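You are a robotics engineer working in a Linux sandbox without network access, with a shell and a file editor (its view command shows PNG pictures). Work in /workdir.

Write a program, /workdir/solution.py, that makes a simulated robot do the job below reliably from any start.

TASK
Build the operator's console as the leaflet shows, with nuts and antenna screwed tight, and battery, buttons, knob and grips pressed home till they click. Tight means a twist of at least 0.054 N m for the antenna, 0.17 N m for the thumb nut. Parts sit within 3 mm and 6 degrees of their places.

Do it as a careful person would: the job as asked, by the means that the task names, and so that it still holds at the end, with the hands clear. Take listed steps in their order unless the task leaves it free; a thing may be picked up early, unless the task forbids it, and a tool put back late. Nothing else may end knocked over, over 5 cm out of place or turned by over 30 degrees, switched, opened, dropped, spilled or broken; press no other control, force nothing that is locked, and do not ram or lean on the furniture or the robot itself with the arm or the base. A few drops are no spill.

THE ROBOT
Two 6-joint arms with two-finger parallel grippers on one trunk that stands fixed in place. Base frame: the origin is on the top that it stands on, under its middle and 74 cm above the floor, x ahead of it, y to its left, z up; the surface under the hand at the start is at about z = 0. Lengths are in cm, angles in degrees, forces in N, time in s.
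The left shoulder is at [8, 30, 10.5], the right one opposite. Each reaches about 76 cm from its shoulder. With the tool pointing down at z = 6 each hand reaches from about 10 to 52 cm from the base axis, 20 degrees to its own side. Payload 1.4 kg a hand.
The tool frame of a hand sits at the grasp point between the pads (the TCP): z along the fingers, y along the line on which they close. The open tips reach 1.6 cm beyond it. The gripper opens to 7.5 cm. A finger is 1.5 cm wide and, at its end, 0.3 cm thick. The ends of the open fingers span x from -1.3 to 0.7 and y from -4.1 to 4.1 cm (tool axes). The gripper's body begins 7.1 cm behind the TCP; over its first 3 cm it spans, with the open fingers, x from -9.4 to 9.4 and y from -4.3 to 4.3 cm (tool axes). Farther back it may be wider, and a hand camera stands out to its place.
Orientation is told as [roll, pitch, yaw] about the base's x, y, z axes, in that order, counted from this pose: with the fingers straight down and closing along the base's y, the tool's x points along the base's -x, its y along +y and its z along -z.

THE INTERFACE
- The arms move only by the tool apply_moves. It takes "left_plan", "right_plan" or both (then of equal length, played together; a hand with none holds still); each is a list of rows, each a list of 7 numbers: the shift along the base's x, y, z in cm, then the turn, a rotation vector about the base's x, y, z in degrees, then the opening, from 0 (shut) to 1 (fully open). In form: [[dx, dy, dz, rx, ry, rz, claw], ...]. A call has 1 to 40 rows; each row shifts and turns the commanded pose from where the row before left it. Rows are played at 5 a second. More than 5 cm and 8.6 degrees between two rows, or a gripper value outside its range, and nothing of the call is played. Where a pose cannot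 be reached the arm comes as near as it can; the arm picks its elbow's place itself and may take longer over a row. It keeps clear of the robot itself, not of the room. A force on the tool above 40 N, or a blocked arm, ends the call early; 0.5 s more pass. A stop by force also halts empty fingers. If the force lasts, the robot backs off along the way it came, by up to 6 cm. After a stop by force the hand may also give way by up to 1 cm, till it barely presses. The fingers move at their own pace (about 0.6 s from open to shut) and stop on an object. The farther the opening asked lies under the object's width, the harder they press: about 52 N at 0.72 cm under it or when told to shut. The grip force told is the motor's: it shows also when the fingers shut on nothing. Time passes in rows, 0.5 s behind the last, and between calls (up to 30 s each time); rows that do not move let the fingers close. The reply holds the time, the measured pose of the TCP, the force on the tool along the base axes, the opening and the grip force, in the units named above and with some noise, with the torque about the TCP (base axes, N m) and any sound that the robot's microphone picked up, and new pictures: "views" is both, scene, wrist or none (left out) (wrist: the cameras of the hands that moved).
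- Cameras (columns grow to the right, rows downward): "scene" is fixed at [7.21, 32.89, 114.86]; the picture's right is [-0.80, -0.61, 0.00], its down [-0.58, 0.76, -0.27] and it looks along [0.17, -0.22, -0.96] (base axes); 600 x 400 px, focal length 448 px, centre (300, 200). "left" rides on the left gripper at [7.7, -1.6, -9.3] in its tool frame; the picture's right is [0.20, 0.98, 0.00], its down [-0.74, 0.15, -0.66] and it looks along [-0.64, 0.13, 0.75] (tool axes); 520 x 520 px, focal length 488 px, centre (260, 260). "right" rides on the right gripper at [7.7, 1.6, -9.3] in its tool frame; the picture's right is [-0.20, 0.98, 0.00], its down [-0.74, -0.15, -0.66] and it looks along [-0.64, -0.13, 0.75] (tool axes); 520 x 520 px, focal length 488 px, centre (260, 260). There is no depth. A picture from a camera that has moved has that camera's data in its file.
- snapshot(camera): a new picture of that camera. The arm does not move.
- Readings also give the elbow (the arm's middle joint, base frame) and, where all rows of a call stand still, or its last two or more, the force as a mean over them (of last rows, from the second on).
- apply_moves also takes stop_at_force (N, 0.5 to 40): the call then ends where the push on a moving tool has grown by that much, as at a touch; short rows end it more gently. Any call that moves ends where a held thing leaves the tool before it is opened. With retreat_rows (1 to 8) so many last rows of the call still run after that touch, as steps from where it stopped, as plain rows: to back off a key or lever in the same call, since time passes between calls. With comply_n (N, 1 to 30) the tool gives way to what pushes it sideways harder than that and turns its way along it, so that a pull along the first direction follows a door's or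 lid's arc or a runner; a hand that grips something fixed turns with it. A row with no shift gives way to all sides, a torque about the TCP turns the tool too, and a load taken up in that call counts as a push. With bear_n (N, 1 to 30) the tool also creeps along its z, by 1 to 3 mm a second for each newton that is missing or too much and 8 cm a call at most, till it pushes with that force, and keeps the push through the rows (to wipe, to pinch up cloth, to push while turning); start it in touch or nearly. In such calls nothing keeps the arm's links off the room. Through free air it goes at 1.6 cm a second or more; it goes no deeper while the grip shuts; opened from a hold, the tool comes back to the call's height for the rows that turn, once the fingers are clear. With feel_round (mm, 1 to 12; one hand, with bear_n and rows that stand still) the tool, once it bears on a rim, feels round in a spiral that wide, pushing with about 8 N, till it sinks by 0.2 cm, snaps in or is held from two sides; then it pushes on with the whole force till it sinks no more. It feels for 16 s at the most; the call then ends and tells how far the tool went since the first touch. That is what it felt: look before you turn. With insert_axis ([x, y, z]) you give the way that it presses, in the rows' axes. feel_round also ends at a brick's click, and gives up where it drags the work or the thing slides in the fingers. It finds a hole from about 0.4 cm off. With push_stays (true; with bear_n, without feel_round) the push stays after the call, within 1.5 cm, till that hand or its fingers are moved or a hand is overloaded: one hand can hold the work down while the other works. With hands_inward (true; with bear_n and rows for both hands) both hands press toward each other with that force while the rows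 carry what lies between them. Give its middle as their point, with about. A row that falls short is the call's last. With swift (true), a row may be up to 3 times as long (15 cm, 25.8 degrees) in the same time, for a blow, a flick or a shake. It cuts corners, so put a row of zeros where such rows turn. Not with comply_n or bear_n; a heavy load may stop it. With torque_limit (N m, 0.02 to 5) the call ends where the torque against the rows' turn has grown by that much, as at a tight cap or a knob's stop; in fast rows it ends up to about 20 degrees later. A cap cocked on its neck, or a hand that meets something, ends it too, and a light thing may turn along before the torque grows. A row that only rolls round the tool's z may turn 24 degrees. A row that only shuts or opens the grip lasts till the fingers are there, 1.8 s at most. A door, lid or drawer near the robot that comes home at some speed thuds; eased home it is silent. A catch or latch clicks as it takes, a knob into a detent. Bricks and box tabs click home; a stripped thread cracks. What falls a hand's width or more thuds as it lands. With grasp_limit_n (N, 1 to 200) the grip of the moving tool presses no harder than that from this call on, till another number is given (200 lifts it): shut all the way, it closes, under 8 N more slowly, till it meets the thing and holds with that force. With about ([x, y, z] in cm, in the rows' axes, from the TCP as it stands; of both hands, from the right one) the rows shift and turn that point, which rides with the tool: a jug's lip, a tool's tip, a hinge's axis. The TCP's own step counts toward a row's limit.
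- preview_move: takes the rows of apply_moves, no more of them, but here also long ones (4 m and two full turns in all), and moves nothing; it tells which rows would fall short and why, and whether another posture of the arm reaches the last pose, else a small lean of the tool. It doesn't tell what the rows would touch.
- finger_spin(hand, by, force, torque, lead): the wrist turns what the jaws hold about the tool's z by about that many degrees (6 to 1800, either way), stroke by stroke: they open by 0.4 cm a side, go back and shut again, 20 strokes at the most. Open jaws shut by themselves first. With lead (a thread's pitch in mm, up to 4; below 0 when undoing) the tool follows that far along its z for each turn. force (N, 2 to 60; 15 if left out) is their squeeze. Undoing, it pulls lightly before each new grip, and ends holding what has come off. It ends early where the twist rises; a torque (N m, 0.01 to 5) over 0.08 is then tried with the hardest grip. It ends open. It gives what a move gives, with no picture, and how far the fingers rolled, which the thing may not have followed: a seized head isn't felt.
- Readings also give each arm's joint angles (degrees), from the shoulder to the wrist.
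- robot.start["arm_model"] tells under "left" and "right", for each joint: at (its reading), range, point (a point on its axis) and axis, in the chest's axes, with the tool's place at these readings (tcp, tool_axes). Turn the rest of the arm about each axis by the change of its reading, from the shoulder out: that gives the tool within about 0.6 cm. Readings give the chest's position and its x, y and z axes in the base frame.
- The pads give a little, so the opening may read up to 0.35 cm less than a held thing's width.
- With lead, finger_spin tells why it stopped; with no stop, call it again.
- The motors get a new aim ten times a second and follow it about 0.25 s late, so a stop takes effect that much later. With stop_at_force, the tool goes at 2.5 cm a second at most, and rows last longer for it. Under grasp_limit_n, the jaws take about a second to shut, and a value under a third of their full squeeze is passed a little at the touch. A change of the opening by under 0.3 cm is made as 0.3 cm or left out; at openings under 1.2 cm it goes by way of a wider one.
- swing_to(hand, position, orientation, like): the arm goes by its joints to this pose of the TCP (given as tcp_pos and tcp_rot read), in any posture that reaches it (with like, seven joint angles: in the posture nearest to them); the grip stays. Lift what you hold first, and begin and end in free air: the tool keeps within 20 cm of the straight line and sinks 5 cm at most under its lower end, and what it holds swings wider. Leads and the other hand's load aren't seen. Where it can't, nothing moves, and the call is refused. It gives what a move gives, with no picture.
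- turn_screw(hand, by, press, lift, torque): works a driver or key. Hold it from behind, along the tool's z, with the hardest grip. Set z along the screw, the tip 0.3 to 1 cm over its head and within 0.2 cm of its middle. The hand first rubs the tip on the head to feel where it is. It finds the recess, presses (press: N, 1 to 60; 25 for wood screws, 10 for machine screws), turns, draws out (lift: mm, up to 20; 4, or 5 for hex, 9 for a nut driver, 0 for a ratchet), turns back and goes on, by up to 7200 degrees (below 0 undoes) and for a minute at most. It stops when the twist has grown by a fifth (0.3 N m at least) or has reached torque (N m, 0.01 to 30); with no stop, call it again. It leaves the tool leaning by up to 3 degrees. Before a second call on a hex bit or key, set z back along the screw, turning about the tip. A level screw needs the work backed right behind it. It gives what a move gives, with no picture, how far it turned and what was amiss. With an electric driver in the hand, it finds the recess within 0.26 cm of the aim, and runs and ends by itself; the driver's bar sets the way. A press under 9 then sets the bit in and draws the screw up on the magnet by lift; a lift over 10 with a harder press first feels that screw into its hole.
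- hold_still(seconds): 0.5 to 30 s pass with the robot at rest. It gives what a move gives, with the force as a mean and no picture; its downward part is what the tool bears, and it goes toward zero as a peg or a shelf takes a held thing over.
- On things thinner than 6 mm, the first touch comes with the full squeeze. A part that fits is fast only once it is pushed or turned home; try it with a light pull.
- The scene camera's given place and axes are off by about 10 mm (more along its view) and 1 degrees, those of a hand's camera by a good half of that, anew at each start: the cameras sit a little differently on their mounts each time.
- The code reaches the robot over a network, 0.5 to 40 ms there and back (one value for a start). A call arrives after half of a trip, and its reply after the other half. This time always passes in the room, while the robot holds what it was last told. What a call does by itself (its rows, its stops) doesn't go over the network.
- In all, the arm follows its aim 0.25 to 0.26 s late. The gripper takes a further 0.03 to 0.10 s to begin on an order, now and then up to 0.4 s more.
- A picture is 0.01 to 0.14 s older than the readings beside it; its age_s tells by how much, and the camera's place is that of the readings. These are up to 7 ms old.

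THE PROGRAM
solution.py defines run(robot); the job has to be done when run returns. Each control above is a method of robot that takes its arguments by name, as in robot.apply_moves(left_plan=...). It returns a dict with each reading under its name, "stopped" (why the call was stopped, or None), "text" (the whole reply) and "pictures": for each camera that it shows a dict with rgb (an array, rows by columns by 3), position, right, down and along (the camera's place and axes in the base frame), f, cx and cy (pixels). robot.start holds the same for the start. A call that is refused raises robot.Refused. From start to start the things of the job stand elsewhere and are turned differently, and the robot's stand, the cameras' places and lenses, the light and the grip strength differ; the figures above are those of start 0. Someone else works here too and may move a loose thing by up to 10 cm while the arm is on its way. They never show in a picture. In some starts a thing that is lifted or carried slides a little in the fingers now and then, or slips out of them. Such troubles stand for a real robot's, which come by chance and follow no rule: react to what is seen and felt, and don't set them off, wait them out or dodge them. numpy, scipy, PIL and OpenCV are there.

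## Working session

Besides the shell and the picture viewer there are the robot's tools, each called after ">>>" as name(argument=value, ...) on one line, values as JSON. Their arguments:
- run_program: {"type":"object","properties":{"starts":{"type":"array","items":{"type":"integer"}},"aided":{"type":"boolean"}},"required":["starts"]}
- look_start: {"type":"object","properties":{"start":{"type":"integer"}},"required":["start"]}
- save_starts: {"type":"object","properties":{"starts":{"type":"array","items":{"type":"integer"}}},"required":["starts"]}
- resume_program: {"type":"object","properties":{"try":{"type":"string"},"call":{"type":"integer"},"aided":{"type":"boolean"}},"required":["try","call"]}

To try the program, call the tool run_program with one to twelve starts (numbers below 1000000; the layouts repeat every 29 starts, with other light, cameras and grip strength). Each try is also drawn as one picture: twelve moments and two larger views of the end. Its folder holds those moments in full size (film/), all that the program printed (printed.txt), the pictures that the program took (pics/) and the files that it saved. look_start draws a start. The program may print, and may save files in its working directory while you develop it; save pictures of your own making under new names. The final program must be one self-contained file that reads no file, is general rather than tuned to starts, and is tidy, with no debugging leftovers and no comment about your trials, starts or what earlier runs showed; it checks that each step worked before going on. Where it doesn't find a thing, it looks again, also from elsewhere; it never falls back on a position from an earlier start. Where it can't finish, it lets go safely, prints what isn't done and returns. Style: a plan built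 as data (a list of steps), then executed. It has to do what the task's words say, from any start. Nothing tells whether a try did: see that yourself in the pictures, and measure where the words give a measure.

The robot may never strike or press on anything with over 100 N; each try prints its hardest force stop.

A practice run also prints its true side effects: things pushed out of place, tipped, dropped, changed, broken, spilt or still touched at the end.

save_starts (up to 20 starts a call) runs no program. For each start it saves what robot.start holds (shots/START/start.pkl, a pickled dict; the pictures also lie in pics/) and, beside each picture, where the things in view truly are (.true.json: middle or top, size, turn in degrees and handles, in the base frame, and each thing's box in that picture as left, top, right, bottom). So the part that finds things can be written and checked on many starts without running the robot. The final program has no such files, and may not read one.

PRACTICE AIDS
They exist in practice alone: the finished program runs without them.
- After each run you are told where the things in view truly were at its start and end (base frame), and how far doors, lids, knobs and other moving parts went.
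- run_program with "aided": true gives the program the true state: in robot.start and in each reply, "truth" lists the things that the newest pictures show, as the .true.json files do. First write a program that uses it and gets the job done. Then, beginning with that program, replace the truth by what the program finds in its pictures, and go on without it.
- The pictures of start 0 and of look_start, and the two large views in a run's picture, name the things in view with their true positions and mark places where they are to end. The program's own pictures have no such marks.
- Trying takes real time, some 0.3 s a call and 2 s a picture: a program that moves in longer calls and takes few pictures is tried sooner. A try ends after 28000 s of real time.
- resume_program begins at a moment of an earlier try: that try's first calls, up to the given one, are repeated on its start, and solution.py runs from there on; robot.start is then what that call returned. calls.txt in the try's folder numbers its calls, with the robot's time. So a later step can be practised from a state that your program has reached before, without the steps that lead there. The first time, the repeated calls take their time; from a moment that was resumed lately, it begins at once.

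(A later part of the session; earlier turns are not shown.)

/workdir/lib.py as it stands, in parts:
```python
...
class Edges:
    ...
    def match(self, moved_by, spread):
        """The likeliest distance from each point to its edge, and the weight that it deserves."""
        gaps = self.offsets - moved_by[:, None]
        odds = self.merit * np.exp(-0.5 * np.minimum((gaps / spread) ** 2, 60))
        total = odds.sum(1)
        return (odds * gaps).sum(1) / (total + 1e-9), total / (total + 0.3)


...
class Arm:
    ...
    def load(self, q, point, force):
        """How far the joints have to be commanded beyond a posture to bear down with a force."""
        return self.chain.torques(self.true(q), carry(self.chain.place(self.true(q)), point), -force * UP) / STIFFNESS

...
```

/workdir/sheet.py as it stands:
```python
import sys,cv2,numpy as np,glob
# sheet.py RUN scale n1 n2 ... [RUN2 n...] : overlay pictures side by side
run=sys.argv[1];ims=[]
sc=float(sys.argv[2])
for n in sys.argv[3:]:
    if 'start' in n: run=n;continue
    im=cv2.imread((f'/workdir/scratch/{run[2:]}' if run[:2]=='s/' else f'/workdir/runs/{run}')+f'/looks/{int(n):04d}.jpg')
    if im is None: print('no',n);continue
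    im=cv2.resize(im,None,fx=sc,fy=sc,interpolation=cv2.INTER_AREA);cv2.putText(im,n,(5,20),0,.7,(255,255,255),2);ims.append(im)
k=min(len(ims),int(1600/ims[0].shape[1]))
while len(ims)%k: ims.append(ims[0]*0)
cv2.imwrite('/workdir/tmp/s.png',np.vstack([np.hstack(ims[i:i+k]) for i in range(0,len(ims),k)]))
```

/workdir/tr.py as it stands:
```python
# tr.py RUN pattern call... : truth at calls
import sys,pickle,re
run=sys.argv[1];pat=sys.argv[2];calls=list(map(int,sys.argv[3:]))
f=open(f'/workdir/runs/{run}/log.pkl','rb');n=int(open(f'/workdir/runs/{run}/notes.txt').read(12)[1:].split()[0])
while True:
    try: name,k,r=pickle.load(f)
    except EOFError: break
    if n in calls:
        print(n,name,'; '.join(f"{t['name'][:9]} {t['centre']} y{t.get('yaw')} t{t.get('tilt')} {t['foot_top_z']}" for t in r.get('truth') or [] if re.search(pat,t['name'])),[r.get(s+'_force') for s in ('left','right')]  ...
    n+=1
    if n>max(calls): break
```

```bash
cd /workdir; python tr.py 036_start18 "panel" 168 169 170 172 177 178 179 180 181 188; awk -F'[][ ]' '$2>=169 && $2<=182' runs/036_start18/notes.txt | grep -E "held|home|trim|late" | cut -c1-130;  awk -F'[][ ]' '$2>=261 && $2<=280' runs/036_start18/notes.txt | grep -E "held|LOOK|track|FOUND|blob|PLAN|TROUBLE" | cut -c1-150 | head -40; python sheet.py 036_start18 0.45 177 181 263 268 269 270
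```

```text
168 snapshot face pane [56.3, 53.7, 1.0] y8.0 t0 [0.0, 1.9] 
169 apply_moves face pane [31.3, 18.2, 11.1] y-89.0 t1 [9.9, 12.3] 
170 apply_moves face pane [31.3, 18.1, 10.3] y-89.0 t3 [8.7, 11.9] 
172 snapshot face pane [31.3, 18.1, 10.2] y-89.0 t3 [8.6, 11.8] 
177 snapshot face pane [31.4, 18.0, 10.2] y-89.0 t3 [8.6, 11.8] 
178 apply_moves face pane [31.4, 17.7, 8.6] y-89.0 t11 [4.9, 12.3] 
179 apply_moves face pane [31.4, 17.7, 8.4] y-91.0 t11 [5.2, 11.7] 
180 apply_moves face pane [31.5, 17.7, 8.4] y-90.0 t10 [5.1, 11.6] 
181 snapshot face pane [31.5, 17.7, 8.4] y-90.0 t10 [5.1, 11.6] 
188 snapshot face pane [31.5, 17.6, 8.4] y-90.0 t10 [5.1, 11.7] 
[169 296s]     late [ 0.29  0.04  0.23 -0.43  0.13 -0.08] way [ 1 -1  1  1 -1 -1]
[169 296s]   held 1 edges 0.73 like 0.62 surprise 1.57 [ 0.02 -0.    0.01 -0.16 -1.28  0.31]
[169 296s]   held 4 edges 0.71 like 0.62 surprise 0.12 [ 0.02 -0.    0.01 -0.14 -1.27  0.34]
[169 296s]   home 3.22 over 2.42 tilt 5.80
[170 298s]     late [ 0.24 -0.47  0.58  0.83  0.34 -0.38] way [ 1 -1  1 -1  1  1]
[171 299s]     late [-0.    0.86 -0.    0.   -0.   -0.  ] way [0 1 0 0 0 0]
[172 299s]   held 1 edges 0.71 like 0.63 surprise 3.24 [ 0.03 -0.02 -0.01 -0.54 -0.87 -0.1 ]
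[172 299s]   held 4 edges 0.71 like 0.63 surprise 0.26 [ 0.03 -0.02 -0.   -0.58 -0.87 -0.14]
[172 299s]   home 2.08 over 1.42 tilt 1.03
[172 299s]    trim [ 1.62 -0.36 -1.26]
[173 301s]     late [ 0.   -0.   -0.    0.12  0.    0.8 ] way [ 0  0  0 -1  0 -1]
[173 301s]    trim [ 1.29 -0.23 -1.37]
[174 303s]     late [-0.  -0.   0.   0.   0.   0.8] way [ 0  0  0  0  0 -1]
[174 303s]    trim [ 0.96 -0.12 -1.37]
[175 304s]     late [ 0.   0.  -0.   0.   0.   0.8] way [ 0  0  0  0  0 -1]
[175 304s]    trim [ 1.14 -0.18 -1.37]
[176 306s]     late [0.  0.  0.  0.  0.  0.8] way [ 0  0  0  0  0 -1]
[177 306s]   held 1 edges 0.71 like 0.65 surprise 3.68 [ 0.03 -0.02 -0.   -0.57 -0.88 -0.12]
[177 306s]   held 4 edges 0.71 like 0.65 surprise 0.28 [ 0.02 -0.02  0.   -0.61 -0.87 -0.16]
[177 306s]   home 1.72 over 1.42 tilt 0.95
[178 309s]     late [0.  0.9 0.  0.  0.  0. ] way [0 1 0 0 0 0]
[178 309s]   home 4.37 over 2.32 tilt 6.54
[179 310s]     late [ 0.    0.95  2.3   2.67  0.91 -0.22] way [ 1  1  1 -1  1 -1]
[180 312s]     late [ 0.    2.46  0.   -0.    0.    0.  ] way [0 1 0 0 0 0]
[181 312s]   held 1 edges 0.18 like 0.65 surprise 3.89 [ 0.07  0.02  0.01  0.24 -3.33  0.  ]
[181 312s]   held 4 edges 0.18 like 0.64 surprise 1.45 [ 0.13  0.02  0.15  0.14 -2.75  0.27]
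[181 312s]   home 2.40 over 1.96 tilt 3.17
[182 314s]     late [ 0.    0.    2.33  2.53  0.84 -0.  ] way [ 1  1  1 -1  1  1]
[261 477s] TROUBLE the face panel does not go down
[263 490s]   held 1 edges 0.71 like 0.76 surprise 24.31 [-0.08  0.04 -0.03  1.32  3.09 -0.6 ]
[263 490s]   held 4 edges 0.74 like 0.76 surprise 2.01 [-0.07  0.04 -0.03  1.41  3.18 -0.77]
[263 490s] LOOK left [38.29 45.8   3.9 ] seen []
[268 498s]   track face panel 0.00 edges 0.32 like 0.66 surprise 2.93 share 0.28 bare 0.01 [ 0.58  0.07 -0.04] False
[268 498s]   track face panel 0.70 edges 0.34 like 0.66 surprise 7.02 share 0.28 bare 0.01 [ 0.85 -0.06 -0.25] False
[268 498s]  blob 80266 [36.72 50.83] [('face panel', '0.12 0.25 0.27'), ('face panel', '0.11 0.20 0.27'), ('blue button', '0.08 0.39 0.76')]
[268 498s]  blob 2448 [55.72 88.64] [('case', '0.31 0.59 0.15'), ('dust boot', '0.09 0.34 1.00'), ('case', '0.02 0.16 0.41')]
[268 498s] LOOK left [38.22 45.61  9.89] seen []
[268 498s] PLAN face panel 2.15 left [38.05 46.28] lean [-0. -0.] None 1.80
[269 505s]   track circuit board 0.00 edges 0.76 like 0.60 surprise 2.05 share 0.76 bare 0.00 [ 0.09 -0.06  0.09] True
[269 505s]   track case 0.00 edges 0.78 like 0.44 surprise 2.71 share 0.16 bare 0.00 [-0.03 -0.03  0.03] True
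[269 505s]   track joystick module 0.00 edges 0.76 like 0.31 surprise 4.74 share 0.37 bare 0.00 [ 0.02 -0.   -0.11] True
[269 505s]   track thumb nut 0.00 edges 0.85 like 0.28 surprise 2.85 share 0.51 bare 0.00 [ 0.02 -0.1   0.02] True
[269 505s]   track blue button 0.00 edges 0.15 like 0.01 surprise 1.67 share 0.59 bare 0.03 [ 0.11 -0.08 -0.04] False
[269 505s]   track blue button 0.70 edges 0.22 like 0.00 surprise 0.10 share 0.59 bare 0.03 [ 0.12 -0.19 -0.03] False
[269 505s]  blob 21396 [32.4  -6.89] [('leaflet', '0.17 0.57 0.41'), ('leaflet', '0.08 0.17 0.08'), ('leaflet', '0.07 0.14 0.08')]
[269 505s]  blob 9416 [49.92  3.57] [('leaflet', '0.39 0.69 0.32'), ('dust boot', '0.07 0.28 0.97'), ('face panel', '0.02 0.18 0.22')]
[269 505s]  blob 1051 [19.04  5.24] [('dial knob', '0.05 0.21 1.00')]
[269 505s] LOOK left [30.23 19.25 12.25] seen ['circuit board', 'case', 'joystick module', 'thumb nut']
[270 513s]   track face panel 0.00 edges 0.29 like 0.65 surprise 0.81 share 0.38 bare 0.02 [0.25 0.1  0.01] False
[270 513s]   track face panel 0.70 edges 0.31 like 0.67 surprise 1.41 share 0.38 bare 0.02 [0.25 0.1  0.01] False
[270 513s]  blob 124219 [37.13 47.54] [('face panel', '0.12 0.18 0.37'), ('face panel', '0.07 0.14 0.38'), ('face panel', '0.04 0.10 0.32')]
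[270 513s]  blob 147 [24.68 49.44] []
[270 513s] LOOK left [37.77 46.55  7.73] seen []
[270 513s] TROUBLE the face panel is not where it was
[271 516s]   track dust boot 0.00 edges 0.91 like 0.76 surprise 0.51 share 0.87 bare 0.03 [-0.01 -0.06  0.02] True
[271 516s]   track ball grip 0.00 edges 0.90 like 0.74 surprise 3.06 share 0.61 bare 0.00 [-0.09 -0.06 -0.11] True
[271 516s]  blob 79849 [37.33 49.45] [('face panel', '0.15 0.23 0.38'), ('face panel', '0.11 0.20 0.38'), ('blue button', '0.04 0.28 1.00')]
[271 516s]  blob 6844 [34.58 84.  ] [('leaflet', '0.59 0.72 0.03'), ('case', '0.14 0.36 0.42'), ('case', '0.13 0.33 0.47')]
[271 516s]  blob 274 [17.42 56.03] [('dial knob', '0.52 0.82 0.42'), ('dust boot', '0.31 0.74 0.16'), ('white button', '0.00 0.00 0.13')]
[271 516s] LOOK left [37.79 46.43 13.77] seen ['dust boot', 'ball grip']
[272 520s]  blob 120874 [37.32 45.1 ] [('face panel', '0.25 0.40 0.88'), ('face panel', '0.09 0.14 0.86'), ('face panel', '0.08 0.16 0.68')]
[272 520s]  blob 1763 [44.9  56.58] [('dust boot', '0.13 0.21 0.28'), ('antenna', '0.04 0.29 0.87')]
[272 520s]  blob 616 [24.31 49.39] [('dust boot', '0.66 0.97 0.19'), ('antenna', '0.11 0.44 0.36')]
[272 520s] LOOK left [36.55 47.57 14.48] seen []
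[273 524s]   track case 0.00 edges 0.37 like 0.64 surprise 2.74 share 0.30 bare 0.00 [0.08 0.13 0.09] False
[273 524s]   track case 0.70 edges 0.37 like 0.64 surprise 0.29 share 0.30 bare 0.00 [0.09 0.14 0.12] False
[273 524s]   track circuit board 0.00 edges 0.70 like 0.52 surprise 2.83 share 1.00 bare 0.00 [0.09 0.12 0.11] True
[273 524s]   track joystick module 0.00 edges 0.41 like 0.27 surprise 0.16 share 1.00 bare 0.00 [0.   0.   0.03] False
```

View /workdir/tmp/s.png

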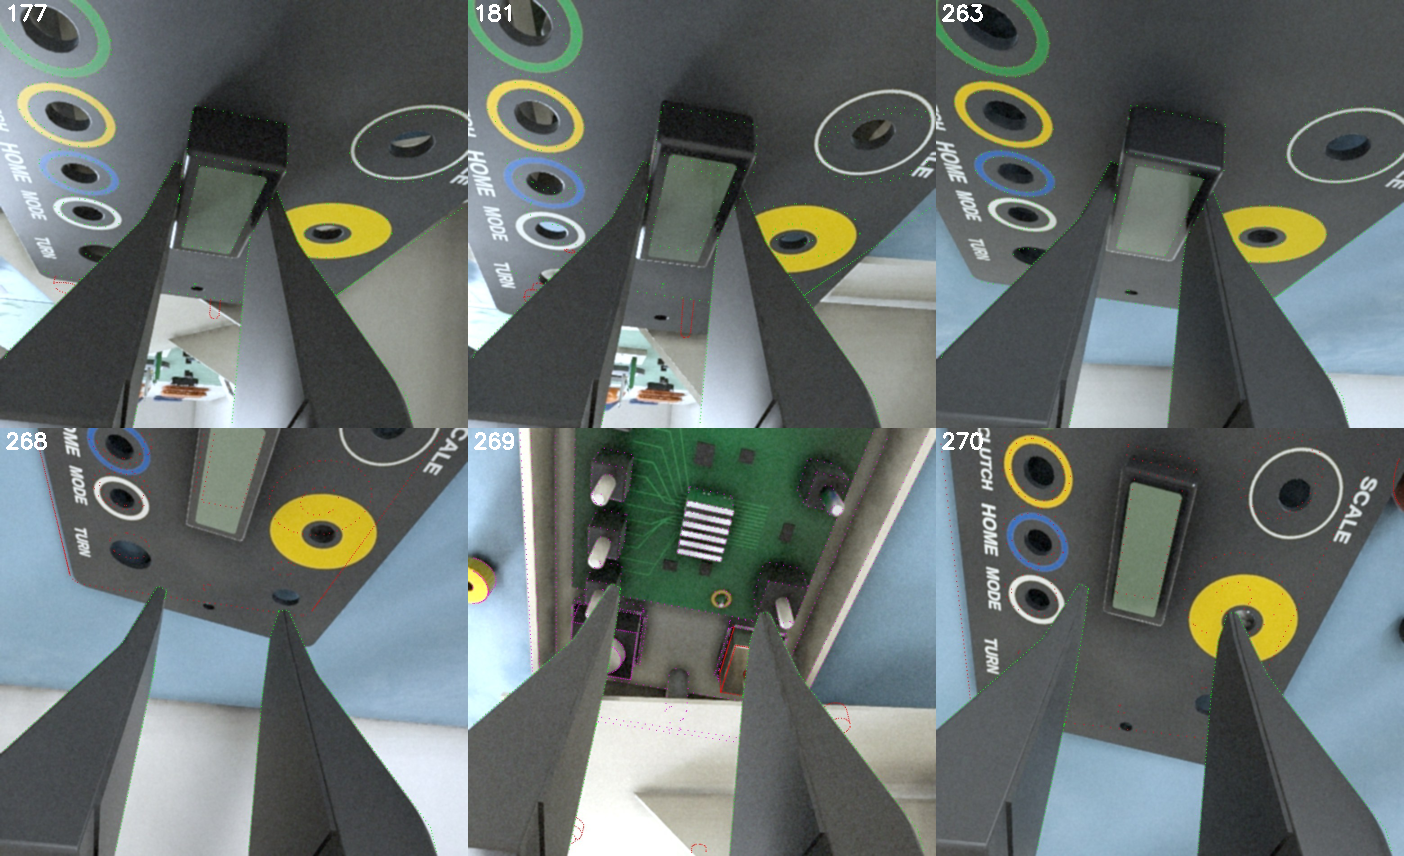

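```bash
cd /workdir; awk -F'[][ ]' '$2<=262' runs/036_start18/notes.txt | grep -E "dial knob" | cut -c1-170 | head -30; cat t38.py | head -20
```

```text
[0 0s]  blob 2870 [18.94 55.76] [('white button', '0.71 0.78 1.00'), ('dial knob', '0.48 0.92 1.00'), ('radio module', '0.07 0.24 0.82')]
[7 23s]  blob 2697 [48.63 46.31] [('white button', '0.46 0.73 0.31'), ('dial knob', '0.25 0.69 0.63'), ('joystick module', '0.17 0.40 0.53')]
[9 29s]  blob 714 [22.74 47.86] [('dust boot', '0.74 0.87 0.44'), ('dial knob', '0.18 0.44 0.86'), ('radio module', '0.17 0.36 0.32')]
[10 33s]  blob 378 [-8.77 49.51] [('dial knob', '0.09 0.18 0.90')]
[11 36s]  blob 6867 [43.98 53.81] [('joystick module', '0.24 0.40 0.51'), ('dial knob', '0.12 0.37 0.50'), ('circuit board', '0.10 0.62 0.16')]
[11 36s]  blob 863 [34.24 49.02] [('dial knob', '0.72 0.97 1.00')]
[11 36s]  FOUND dial knob [33.88 48.85 40.74] False
[11 36s]   track dial knob 0.00 edges 0.97 like 0.75 surprise 0.63 share 1.00 bare 0.13 [-0.05  0.02  0.24] True
[11 36s] LOOK left [27.55 46.35 21.75] seen ['case', 'radio module', 'dust boot', 'ball grip', 'white button', 'joystick module', 'dial knob']
[12 40s]   track dial knob 0.00 edges 0.87 like 0.76 surprise 2.40 share 1.00 bare 0.26 [ 0.04 -0.12  0.32] True
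[12 40s] LOOK left [45.08 45.66 21.82] seen ['radio module', 'dial knob', 'face panel']
[13 43s]   track dial knob 0.00 edges 0.95 like 0.72 surprise 1.53 share 0.96 bare 0.22 [ 0.04 -0.05  0.26] True
[13 43s] LOOK left [42.19 55.   21.65] seen ['face panel', 'dial knob']
[14 46s]   track dial knob 0.00 edges 0.95 like 0.74 surprise 3.35 share 1.00 bare 0.27 [-0.01  0.14  0.15] True
[14 46s] LOOK left [25.55 60.38 21.77] seen ['joystick module', 'dial knob', 'white button']
[17 58s]  blob 1070 [25.12  6.86] [('dust boot', '0.26 0.68 0.35'), ('dial knob', '0.24 0.39 0.81'), ('white button', '0.19 0.52 0.74')]
[19 65s]  blob 7136 [ 58.41 -16.95] [('dust boot', '0.08 0.30 1.00'), ('dial knob', '0.07 0.24 1.00'), ('radio module', '0.06 0.27 0.99')]
[21 71s]  blob 13587 [ 14.32 -45.6 ] [('face panel', '0.13 0.26 0.17'), ('dial knob', '0.04 0.15 0.99'), ('radio module', '0.02 0.20 1.00')]
[25 81s]  blob 1770 [39.67  2.06] [('white button', '0.26 0.59 0.59'), ('joystick module', '0.17 0.49 0.35'), ('dial knob', '0.13 0.54 0.50')]
[33 92s]  blob 1114 [45.38 48.27] [('joystick module', '0.33 0.86 0.31'), ('dust boot', '0.32 0.60 0.72'), ('dial knob', '0.24 1.01 0.85')]
[44 111s]  blob 517 [17.41 56.04] [('white button', '0.53 0.80 0.47'), ('dial knob', '0.42 0.73 0.50')]
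[69 146s]  blob 3570 [38.32  1.46] [('white button', '0.46 0.74 0.14'), ('green button', '0.10 0.30 1.00'), ('dial knob', '0.06 0.40 0.95')]
[99 179s]  blob 34704 [ 6.15 30.  ] [('face panel', '0.02 0.07 0.41'), ('dial knob', '0.01 0.19 1.00'), ('face panel', '0.01 0.06 0.62')]
[101 182s]  blob 3146 [23.72 28.23] [('ball grip', '0.38 0.53 0.07'), ('dial knob', '0.24 0.44 0.64'), ('white button', '0.18 0.41 0.40')]
[102 184s]  blob 2401 [23.66 28.25] [('dial knob', '0.38 0.62 0.53'), ('ball grip', '0.31 0.59 0.06'), ('white button', '0.22 0.43 0.31')]
[125 221s]  blob 831 [60.06 50.81] [('leaflet', '0.27 1.02 0.00'), ('white button', '0.22 0.56 0.66'), ('dial knob', '0.22 0.60 0.87')]
[126 226s]  blob 2713 [ 57.71 -13.97] [('dial knob', '0.24 0.42 1.00'), ('white button', '0.16 0.38 0.91'), ('dust boot', '0.15 0.34 0.73')]
[129 230s]  blob 6970 [61.13 -0.56] [('dust boot', '0.40 0.57 0.59'), ('dial knob', '0.37 0.62 0.98'), ('antenna', '0.10 0.31 0.50')]
[129 230s]  blob 508 [58.5 15.3] [('white button', '0.50 0.56 0.43'), ('dust boot', '0.26 0.68 0.27'), ('dial knob', '0.00 0.00 0.40')]
[130 232s]  blob 6453 [60.65 -0.59] [('dial knob', '0.38 0.62 0.95'), ('antenna', '0.09 0.31 0.46'), ('dust boot', '0.04 0.33 1.00')]
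import os;os.environ['NOTES']='/dev/null'
exec(open('/workdir/lib.py').read())
import sys
class R:
    start={};Refused=Exception
def load(run,k):
    class U(_pk.Unpickler):
        def persistent_load(s, k): return KINDS[k[1]] if k[0] == "kind" else PLAN[k[1]] if k[0] == "step" else globals()[k[1]]
    return U(open(f'/workdir/runs/{run}/ck{k:02d}.pkl','rb')).load()[0]
if __name__=='__main__' and len(sys.argv)>1:
  for a in sys.argv[1:]:
    s,k=a.split(':');j=load(f'029_start{s}',int(k))
    for arm in j.arms: print(a,arm.name,'lag+',arm.lag[0],'lag-',arm.lag[1])
```

```bash
cd /workdir; awk -F'[][ ]' '$2>=1255 && $2<=1305' runs/036_start25/notes.txt | grep -E "held 1|LOOK|FOUND|PLAN|TROUBLE|GRIP|DRIFT" | cut -c1-150 | head -50; python tr.py 036_start25 "ball" 1259 1260 1261 1262 1263 1266 1270 1274 1280 1290 1300 | cut -c1-200;  python tr.py 036_start25 "radio" 80 81 91 92 93 94 96 100 | cut -c1-200; awk -F'[][ ]' '$2>=90 && $2<=104' runs/036_start25/notes.txt | grep -E "held 1|LOOK|FOUND|PLAN|TROUBLE|GRIP|DRIFT" | cut -c1-150
```

```text
[1255 1958s] LOOK right [ 39.17 -36.1    8.88] seen ['ball grip']
[1257 1960s] LOOK right [ 39.18 -36.03   2.92] seen ['ball grip']
[1258 1962s] LOOK right [ 39.16 -36.02   2.46] seen ['ball grip']
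[1260 1963s] GRIP ball grip right opening 2.48 pad in part [ 0.11 -0.01  1.4 ] off [-0.04 -0.1  -0.    0.25 -0.05 59.53]
[1260 1963s] LOOK right [ 39.11 -36.     2.4 ] seen ['ball grip']
[1262 1966s] TROUBLE stopped in row 10 (right hand): the held thing left the tool; the commanded pose is now the measured one
[1265 1970s] LOOK right [ 35.66 -15.55  15.8 ] seen ['face panel', 'case', 'antenna', 'stop button', 'dial knob', 'thumb nut', 'white button']
[1266 1974s] LOOK right [ 33.87 -14.41  14.6 ] seen ['face panel', 'thumb nut', 'antenna']
[1268 1986s] DRIFT [ 0.82 -2.06  3.88 -4.14 -1.92  2.19]
[1270 1986s] LOOK left [30.99 10.43 21.18] seen ['face panel', 'stop button', 'ball grip', 'dial knob', 'thumb nut', 'white button', 'blue button', 'y
[1271 1989s] LOOK left [ 9.78 10.86 20.95] seen ['face panel', 'case', 'dust boot']
[1272 1993s] LOOK left [44.91 10.55 20.63] seen ['face panel', 'stop button', 'dial knob', 'leaflet']
[1273 1996s] LOOK left [45.17 27.8  20.95] seen ['face panel', 'leaflet']
[1274 1998s] LOOK left [30.96 26.92 20.91] seen ['face panel', 'case', 'ball grip', 'thumb nut']
[1275 2001s] LOOK left [26.33 32.36 15.74] seen []
[1276 2005s] LOOK left [15.04 47.92 19.8 ] seen []
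[1277 2008s] LOOK left [27.55 45.29 21.08] seen []
[1278 2010s] LOOK left [44.25 40.07 20.57] seen []
[1279 2018s] LOOK left [42.56 52.28 20.28] seen []
[1281 2028s] LOOK right [ 31.03 -10.93  21.43] seen ['face panel', 'stop button', 'dust boot', 'thumb nut', 'antenna', 'blue button', 'white button', 
[1282 2031s]  FOUND ball grip [ 29.79 -24.82  23.85] False
[1282 2031s] LOOK right [ 10.61 -10.63  21.72] seen ['face panel', 'case', 'ball grip']
[1282 2031s] PLAN ball grip 2.38 right [ 29.76 -24.81] lean [-0. -0.] None 1.80
[1283 2034s] LOOK right [ 29.62 -24.83   8.81] seen ['ball grip']
[1285 2037s] LOOK right [ 29.91 -24.99   3.05] seen []
[1287 2039s] LOOK right [ 29.98 -24.9    2.98] seen []
[1288 2040s] LOOK right [ 29.81 -24.88   2.4 ] seen []
[1290 2042s] TROUBLE the fingers have not taken the ball grip properly
[1293 2046s] LOOK right [ 29.71 -25.09   8.79] seen ['ball grip']
[1293 2046s] PLAN ball grip 2.37 right [ 29.83 -24.8 ] lean [-0. -0.] None 1.80
[1294 2054s] LOOK right [ 29.88 -24.53   9.06] seen ['case', 'face panel', 'ball grip', 'dust boot']
[1296 2056s] LOOK right [ 30.11 -24.3    2.76] seen []
[1298 2058s] LOOK right [ 30.04 -24.19   2.62] seen []
[1299 2059s] LOOK right [ 29.95 -24.16   2.42] seen []
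[1301 2061s] GRIP ball grip right opening 2.81 pad in part [0.31 0.2  1.46] off [   0.3    -0.21   -0.06   -0.31   -0.38 -178.89]
[1301 2061s] LOOK right [ 29.98 -24.11   2.46] seen ['ball grip']
[1302 2064s]   held 1 edges 0.45 like 0.63 surprise 3.74 [-0.03  0.03  0.07 -0.12 -2.46 -0.02]
[1302 2064s] LOOK right [27.32 -5.36 11.86] seen ['face panel', 'dust boot', 'white button', 'yellow button', 'green button', 'joystick module']
[1305 2067s]   held 1 edges 0.45 like 0.63 surprise 4.62 [ 0.05  0.01  0.03 -0.07 -4.08  0.01]
[1305 2067s] LOOK right [27.2  -5.93 10.92] seen ['face panel', 'dust boot', 'white button', 'blue button', 'yellow button', 'green button', 'joystick
1259 apply_moves ball grip [28.0, 11.1, 8.4] y66.0 t0 [7.0, 9.7]; ball grip [39.6, -35.2, 1.4] y12.0 t0 [0.0, 2.7] 
1260 snapshot ball grip [28.0, 11.1, 8.4] y66.0 t0 [7.0, 9.7]; ball grip [39.6, -35.2, 1.4] y12.0 t0 [0.0, 2.7] 
1261 apply_moves ball grip [28.0, 11.1, 8.4] y66.0 t0 [7.0, 9.7]; ball grip [30.3, -24.3, 1.4] y109.0 t89 [-0.4, 3.1] 
1262 swing_to ball grip [28.0, 11.1, 8.4] y66.0 t0 [7.0, 9.7]; ball grip [30.0, -24.3, 1.3] y83.0 t78 [-0.7, 3.3] 
1263 apply_moves ball grip [28.0, 11.1, 8.4] y66.0 t0 [7.0, 9.7]; ball grip [30.0, -24.3, 1.3] y84.0 t79 [-0.7, 3.3] 
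1266 apply_moves ball grip [28.0, 11.1, 8.4] y66.0 t0 [7.0, 9.7]; ball grip [30.0, -24.3, 1.3] y84.0 t79 [-0.7, 3.3] 
1270 snapshot ball grip [28.0, 11.1, 8.4] y66.0 t0 [7.0, 9.7]; ball grip [30.0, -24.3, 1.3] y84.0 t79 [-0.7, 3.3] 
1274 apply_moves ball grip [28.0, 11.1, 8.4] y66.0 t0 [7.0, 9.7]; ball grip [30.0, -24.3, 1.3] y84.0 t79 [-0.7, 3.3] 
1280 apply_moves ball grip [28.0, 11.1, 8.4] y66.0 t0 [7.0, 9.7]; ball grip [30.0, -24.3, 1.3] y84.0 t79 [-0.7, 3.3] 
1290 snapshot ball grip [28.0, 11.1, 8.4] y66.0 t0 [7.0, 9.7]; ball grip [30.2, -24.3, 1.3] y80.0 t77 [-0.7, 3.3] 
1300 apply_moves ball grip [28.0, 11.1, 8.4] y66.0 t0 [7.0, 9.7]; ball grip [30.3, -23.9, 1.3] y20.0 t79 [-0.3, 2.9] 
80 apply_moves radio mod [42.7, -9.4, 2.3] y-32.0 t0 [0.0, 4.6] 
81 snapshot radio mod [42.7, -9.4, 2.3] y-32.0 t0 [0.0, 4.6] 
91 snapshot radio mod [42.7, -9.4, 2.3] y-32.0 t0 [0.0, 4.6] 
92 apply_moves radio mod [35.7, -4.8, 3.8] y87.0 t1 [1.4, 6.1] 
93 swing_to radio mod [35.7, -4.8, 3.8] y87.0 t1 [1.4, 6.1] 
94 apply_moves radio mod [35.7, -4.8, 3.8] y87.0 t1 [1.4, 6.1] 
96 apply_moves radio mod [33.0, -15.3, 2.3] y88.0 t0 [0.0, 4.6] 
100 apply_moves radio mod [33.0, -15.3, 2.3] y88.0 t0 [0.0, 4.6] 
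[91 192s] GRIP radio module right opening 2.70 pad in part [ 0.07 -0.05  1.63] off [-0.07 -0.05  0.17 -0.13 -0.19  0.54]
[91 192s] LOOK right [ 42.88 -10.37   2.63] seen ['radio module']
[93 200s] TROUBLE stopped in row 25 (right hand): the held thing left the tool; the commanded pose is now the measured one
[95 204s]   held 1 edges 0.18 like 0.36 surprise 5.91 [ 0.   -0.02 -0.13  0.48 -0.38 -0.4 ]
[95 204s] LOOK right [ 32.98 -16.11   5.09] seen ['circuit board', 'case', 'joystick module']
[100 212s] LOOK right [ 32.93 -16.01  10.79] seen ['case', 'circuit board', 'radio module', 'joystick module']
[100 212s] PLAN radio module 5.36 right [ 32.97 -16.  ] lean [-0. -0.] None 1.80
[101 217s] LOOK right [ 32.83 -16.     9.26] seen ['circuit board', 'case', 'radio module', 'stop button', 'dust boot']
[103 220s] LOOK right [ 33.15 -15.94   3.41] seen ['circuit board', 'case', 'radio module']
[104 222s] LOOK right [ 33.07 -15.96   2.76] seen ['circuit board', 'case', 'radio module']
```

```bash
cd /workdir; for r in runs/029_* runs/030_* runs/035_* runs/036_*; do awk -v r=$(basename $r) '/GRIP/{g=$4" "$5} /SLID/{if($5>4.5) print r, g, $0} /TEXT.*left the tool/{print r, g, $0}' $r/notes.txt; done | cut -c1-130 | awk '{k=$1$2$3; if(c[k]++<2) print}' | head -60; python - <<'E'
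import pickle
for run,cs in (('036_start1',range(83,88)),('036_start25',[91,92,93,94,95,1260,1261,1262,1263])):
    f=open(f'/workdir/runs/{run}/log.pkl','rb');n=0
    while n<=max(cs):
        name,k,r=pickle.load(f)
        if n in cs: print(run,n,name,len(k.get('right_plan',[])),r['right_tcp_pos'],r['right_opening'],r['right_gripper_force'],r.get('heard'))
        n+=1
E
```

```text
029_start1 face panel [191 312s] SLID 29.21 12.37 [ 0.24 -0.01 -0.59 -0.39 -6.87 -0.1 ]
029_start1 face panel [192 315s] SLID 29.21 10.18 [-0.08  0.14 -0.03  4.57  1.25  0.69]
029_start10 face panel [164 265s] SLID 29.21 12.49 [ 0.02  0.02 -0.63  0.19 -0.29 -0.27]
029_start3 joystick module [96 132s] SLID 8.66 26.76 [ 0.05  0.   -0.69  0.26 -2.23  0.37]
029_start7 face panel [207 316s] SLID 29.21 9.13 [ 0.12  0.02  0.    0.54 -4.74 -0.56]
029_start7 antenna right [1404 2050s] SLID 6.51 5.42 [ 0.13 -0.01 -0.15  1.27 -1.6   0.15]
029_start8 joystick module [54 110s] SLID 8.66 23.00 [ 0.   -0.21 -0.75  0.26  0.03  0.07]
029_start8 face panel [212 314s] SLID 29.21 11.52 [ 0.   -0.02 -0.53 -0.39 -0.   -0.1 ]
030_start1 battery left [140 243s] SLID 5.72 18.90 [ 0.12 -0.03 -0.77 -0.68 -3.68 -0.63]
030_start17 circuit board [124 202s] SLID 16.55 14.48 [ 0.01  0.07 -0.52  2.58 -0.12  0.41]
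030_start23 dust boot [1008 1545s] SLID 4.80 4.70 [  0.11  -0.02   0.15  -2.44 -10.06  -2.52]
030_start25 circuit board [171 262s] TEXT apply_moves ['stopped in row 6 (right hand): the held thing left the tool; the commanded
030_start3 joystick module [26 64s] SLID 8.66 35.09 [ 0.03 -0.06 -0.77 -2.37 -0.79  0.34]
030_start3 joystick module [27 66s] SLID 8.66 8.84 [-0.02 -0.05  0.03 -3.53  0.48  0.02]
030_start3 radio module [98 166s] SLID 6.48 8.65 [ 0.01  0.01 -0.23 -0.39 -0.24 -0.51]
030_start3 circuit board [171 260s] SLID 16.55 9.31 [-0.05  0.   -0.37 -0.02  2.08  0.2 ]
030_start3 face panel [274 405s] SLID 29.21 5.52 [ 0.09  0.01  0.01  0.37 -2.79  0.37]
030_start9 dust boot [1035 1610s] SLID 4.68 5.61 [-0.04  0.01  0.43 -0.07 -2.7   0.27]
035_start13 dust boot [1147 1824s] SLID 4.74 8.19 [ 0.03 -0.04  0.58  0.07 -6.08 -0.71]
035_start14 dust boot [955 1584s] SLID 4.61 11.83 [-0.04 -0.03  0.67 -0.55 -2.43 -1.09]
035_start15 circuit board [237 345s] SLID 16.55 9.98 [-0.02  0.03 -0.26  1.15  0.58 -0.01]
035_start15 dust boot [1233 1890s] SLID 4.68 6.95 [-0.03 -0.03  0.41 -0.07  0.33 -0.04]
036_start1 radio module [84 169s] TEXT apply_moves ['stopped in row 14 (right hand): the held thing left the tool; the commanded p
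036_start18 face panel [235 405s] SLID 29.21 11.07 [ 0.13 -0.04  0.07 -1.55 -4.94  0.1 ]
036_start18 face panel [263 490s] SLID 29.21 7.75 [-0.08  0.04 -0.03  1.32  3.09 -0.6 ]
036_start25 joystick module [58 139s] SLID 8.66 27.16 [ 0.08 -0.02 -0.72 -0.61 -2.82 -0.42]
036_start25 radio module [92 199s] TEXT apply_moves ['stopped in row 25 (right hand): the held thing left the tool; the commanded 
036_start25 face panel [220 399s] SLID 29.21 12.73 [ 0.01 -0.01 -0.39 -0.07 -0.02 -0.05]
036_start25 ball grip [1261 1965s] TEXT apply_moves ['stopped in row 10 (right hand): the held thing left the tool; the commanded 
036_start26 joystick module [288 626s] SLID 8.66 11.73 [ 0.04  0.06 -0.39  1.35 -1.28  0.32]
036_start27 dust boot [904 1481s] SLID 4.67 7.38 [  0.09  -0.     0.47  -1.56 -11.14  -1.75]
036_start7 dust boot [966 1601s] SLID 4.59 8.62 [-0.03  0.02  0.61 -0.77 -4.03  0.59]Traceback (most recent call last):
  File "<stdin>", line 6, in <module>
KeyError: 'right_tcp_pos'
```

```bash
cd /workdir; awk -F'[][ ]' '$2<=270 && $2>14' runs/036_start18/notes.txt | grep -E "(FOUND|track) dial knob" | cut -c1-170 | head; echo; for r in runs/035_* runs/036_*; do grep -E "FOUND.*\] \[" $r/notes.txt | python -c "
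import sys,re,numpy as np
for l in sys.stdin:
    a,b=[np.array(x.split(),float) for x in re.findall(r'\[([-0-9. ]+)\]',l.split('FOUND')[1])]
    if np.hypot(*(a-b)[:2])>1.5: print('$(basename $r)',l.strip()[:110])
"; done | grep -v start26 | head -50
```

```text
[135 241s]  FOUND dial knob [54.03  8.98  3.68] [33.62 49.4  38.33]
[135 241s]   track dial knob 0.00 edges 0.86 like 0.55 surprise 0.02 share 0.91 bare 0.63 [-0.21 -0.31  0.  ] True
[137 243s]   track dial knob 0.00 edges 0.81 like 0.55 surprise 0.68 share 0.95 bare 0.65 [-0.05 -0.02  0.05] True

035_start13 [93 191s]  FOUND dial knob [54.98 20.07 34.38] [ 26.55  19.61 -40.35]
035_start15 [215 315s]  FOUND dial knob [55.67 -1.03 -3.42] [17.18 31.72  0.76]
035_start15 [517 827s]  FOUND white button [16.84 32.35 35.74] [ 32.95  30.23 -22.85]
036_start0 [722 1228s]  FOUND dial knob [55.63 -9.02  4.98] [ 23.8   28.47 -10.46]
036_start0 [888 1473s]  FOUND dial knob [23.8  28.56 30.7 ] [55.85 -8.92  3.01]
036_start11 [531 990s]  FOUND dial knob [18.65 -8.53 -2.79] [ 27.85  23.56 -44.33]
036_start11 [539 1017s]  FOUND dial knob [ 27.91  23.53 -32.24] [18.65 -8.53 -2.79]
036_start18 [135 241s]  FOUND dial knob [54.03  8.98  3.68] [33.62 49.4  38.33]
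036_start19 [7 24s]  FOUND dial knob [49.47 48.54 -0.94] [28.37 21.39 47.88]
036_start19 [8 27s]  FOUND dial knob [ 28.39  21.39 -19.79] [49.45 48.56 -2.84]
036_start19 [103 198s]  FOUND dial knob [55.31  2.18  3.02] [28.73 22.22 -7.94]
036_start19 [109 208s]  FOUND dial knob [55.16 -7.96 -3.67] [55.26  2.    9.04]
036_start19 [114 216s]  FOUND dial knob [ 54.93 -21.7    0.35] [55.1  -7.99  3.41]
036_start19 [118 222s]  FOUND ball grip [ 47.44 -11.33  25.15] [32.63  8.34 28.68]
036_start19 [145 263s]  FOUND ball grip [32.68  8.41  3.05] [ 47.19 -11.49  17.07]
036_start27 [78 166s]  FOUND dial knob [53.02 32.66  5.05] [ 33.01  38.1  -33.  ]
036_start7 [15 61s]  FOUND leaflet [ 56.86 -26.81 -90.37] [ 57.1   -5.42 -91.02]
036_start7 [85 194s]  FOUND dial knob [ 55.01 -31.91  -6.6 ] [ 33.54  33.34 -11.96]
```

```bash
cd /workdir; cat > t63.py <<'E'
import re,glob,numpy as np
rows=[]
for r in sorted(glob.glob('runs/03[056]_*')):
    for l in open(r+'/notes.txt'):
        m=re.match(r'\[(\d+).*track ([a-z ]+) (\S+) edges (\S+) like (\S+) surprise (\S+) share (\S+) bare (\S+) \[(.*)\] True',l)
        if m and m.group(2) not in('leaflet','ball in its dish'):
            e,k,s=map(float,m.group(4,5,6));d=np.hypot(*np.array(m.group(9).split(),float)[:2])
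            rows.append((d,e*k*np.exp(-s/60),r[5:],m.group(1),m.group(2),m.group(3),e,k,s))
d=np.array([r[:2] for r in rows])
for lo,hi in((0,.3),(.3,.6),(.6,1),(1,9)):
    x=d[(d[:,0]>=lo)&(d[:,0]<hi),1];print(lo,len(x),np.quantile(x,[0,.02,.1,.5]).round(2))
for r in rows:
    if r[0]>.6 and r[1]<.33: print(np.round(r[:2],2),*r[2:])
E
python t63.py; for r in runs/03[056]_*; do awk -v r=$(basename $r) '/GRIP/{n=0;seen=0} /LOOK/{n++; if(n>1 && $0 ~ /case|face panel|circuit board/) seen++} /SUNK/{if(!seen && $4!="face") print r,$0}' $r/notes.txt; done | cut -c1-80 | head -20
```

```text
0 20600 [0.03 0.18 0.29 0.51]
0.3 321 [0.1  0.15 0.26 0.46]
0.6 40 [0.15 0.19 0.35 0.54]
1 44 [0.13 0.16 0.3  0.62]
[0.86 0.2 ] 030_start16 906 stop button 0.15 0.77 0.42 29.24
[1.95 0.17] 030_start23 60 thumb nut 0.70 0.56 0.36 10.25
[1.07 0.27] 030_start25 332 case 0.70 0.54 0.54 3.58
[0.63 0.15] 030_start7 215 antenna 0.00 0.83 0.2 7.79
[0.62 0.3 ] 030_start9 52 battery 0.70 0.54 0.71 13.92
[0.6  0.23] 035_start13 237 case 0.70 0.59 0.41 1.77
[3.87 0.27] 036_start1 118 case 0.70 0.53 0.74 23.05
[2.21 0.24] 036_start18 202 antenna 0.70 0.54 0.48 5.44
[6.27 0.13] 036_start26 16 joystick module 0.00 0.5 0.34 16.93
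036_start26 [135 271s] SUNK joystick module 0 below entry -2.00 [-0.11 -0.3   2.
036_start26 [156 324s] SUNK joystick module 0 below entry -0.35 [ 0.05  0.03  1.
036_start26 [183 384s] SUNK joystick module 0 below entry 0.07 [-0.09 -0.07  0.7
036_start26 [207 442s] SUNK joystick module 0 below entry 0.10 [-0.04 -0.07  0.7
036_start26 [227 493s] SUNK joystick module 0 below entry 0.11 [-0.06 -0.07  0.6
036_start26 [250 549s] SUNK joystick module 0 below entry 0.05 [-0.07 -0.07  0.7
036_start26 [348 714s] SUNK joystick module 0 below entry -1.88 [-0.14 -0.29  2.
```

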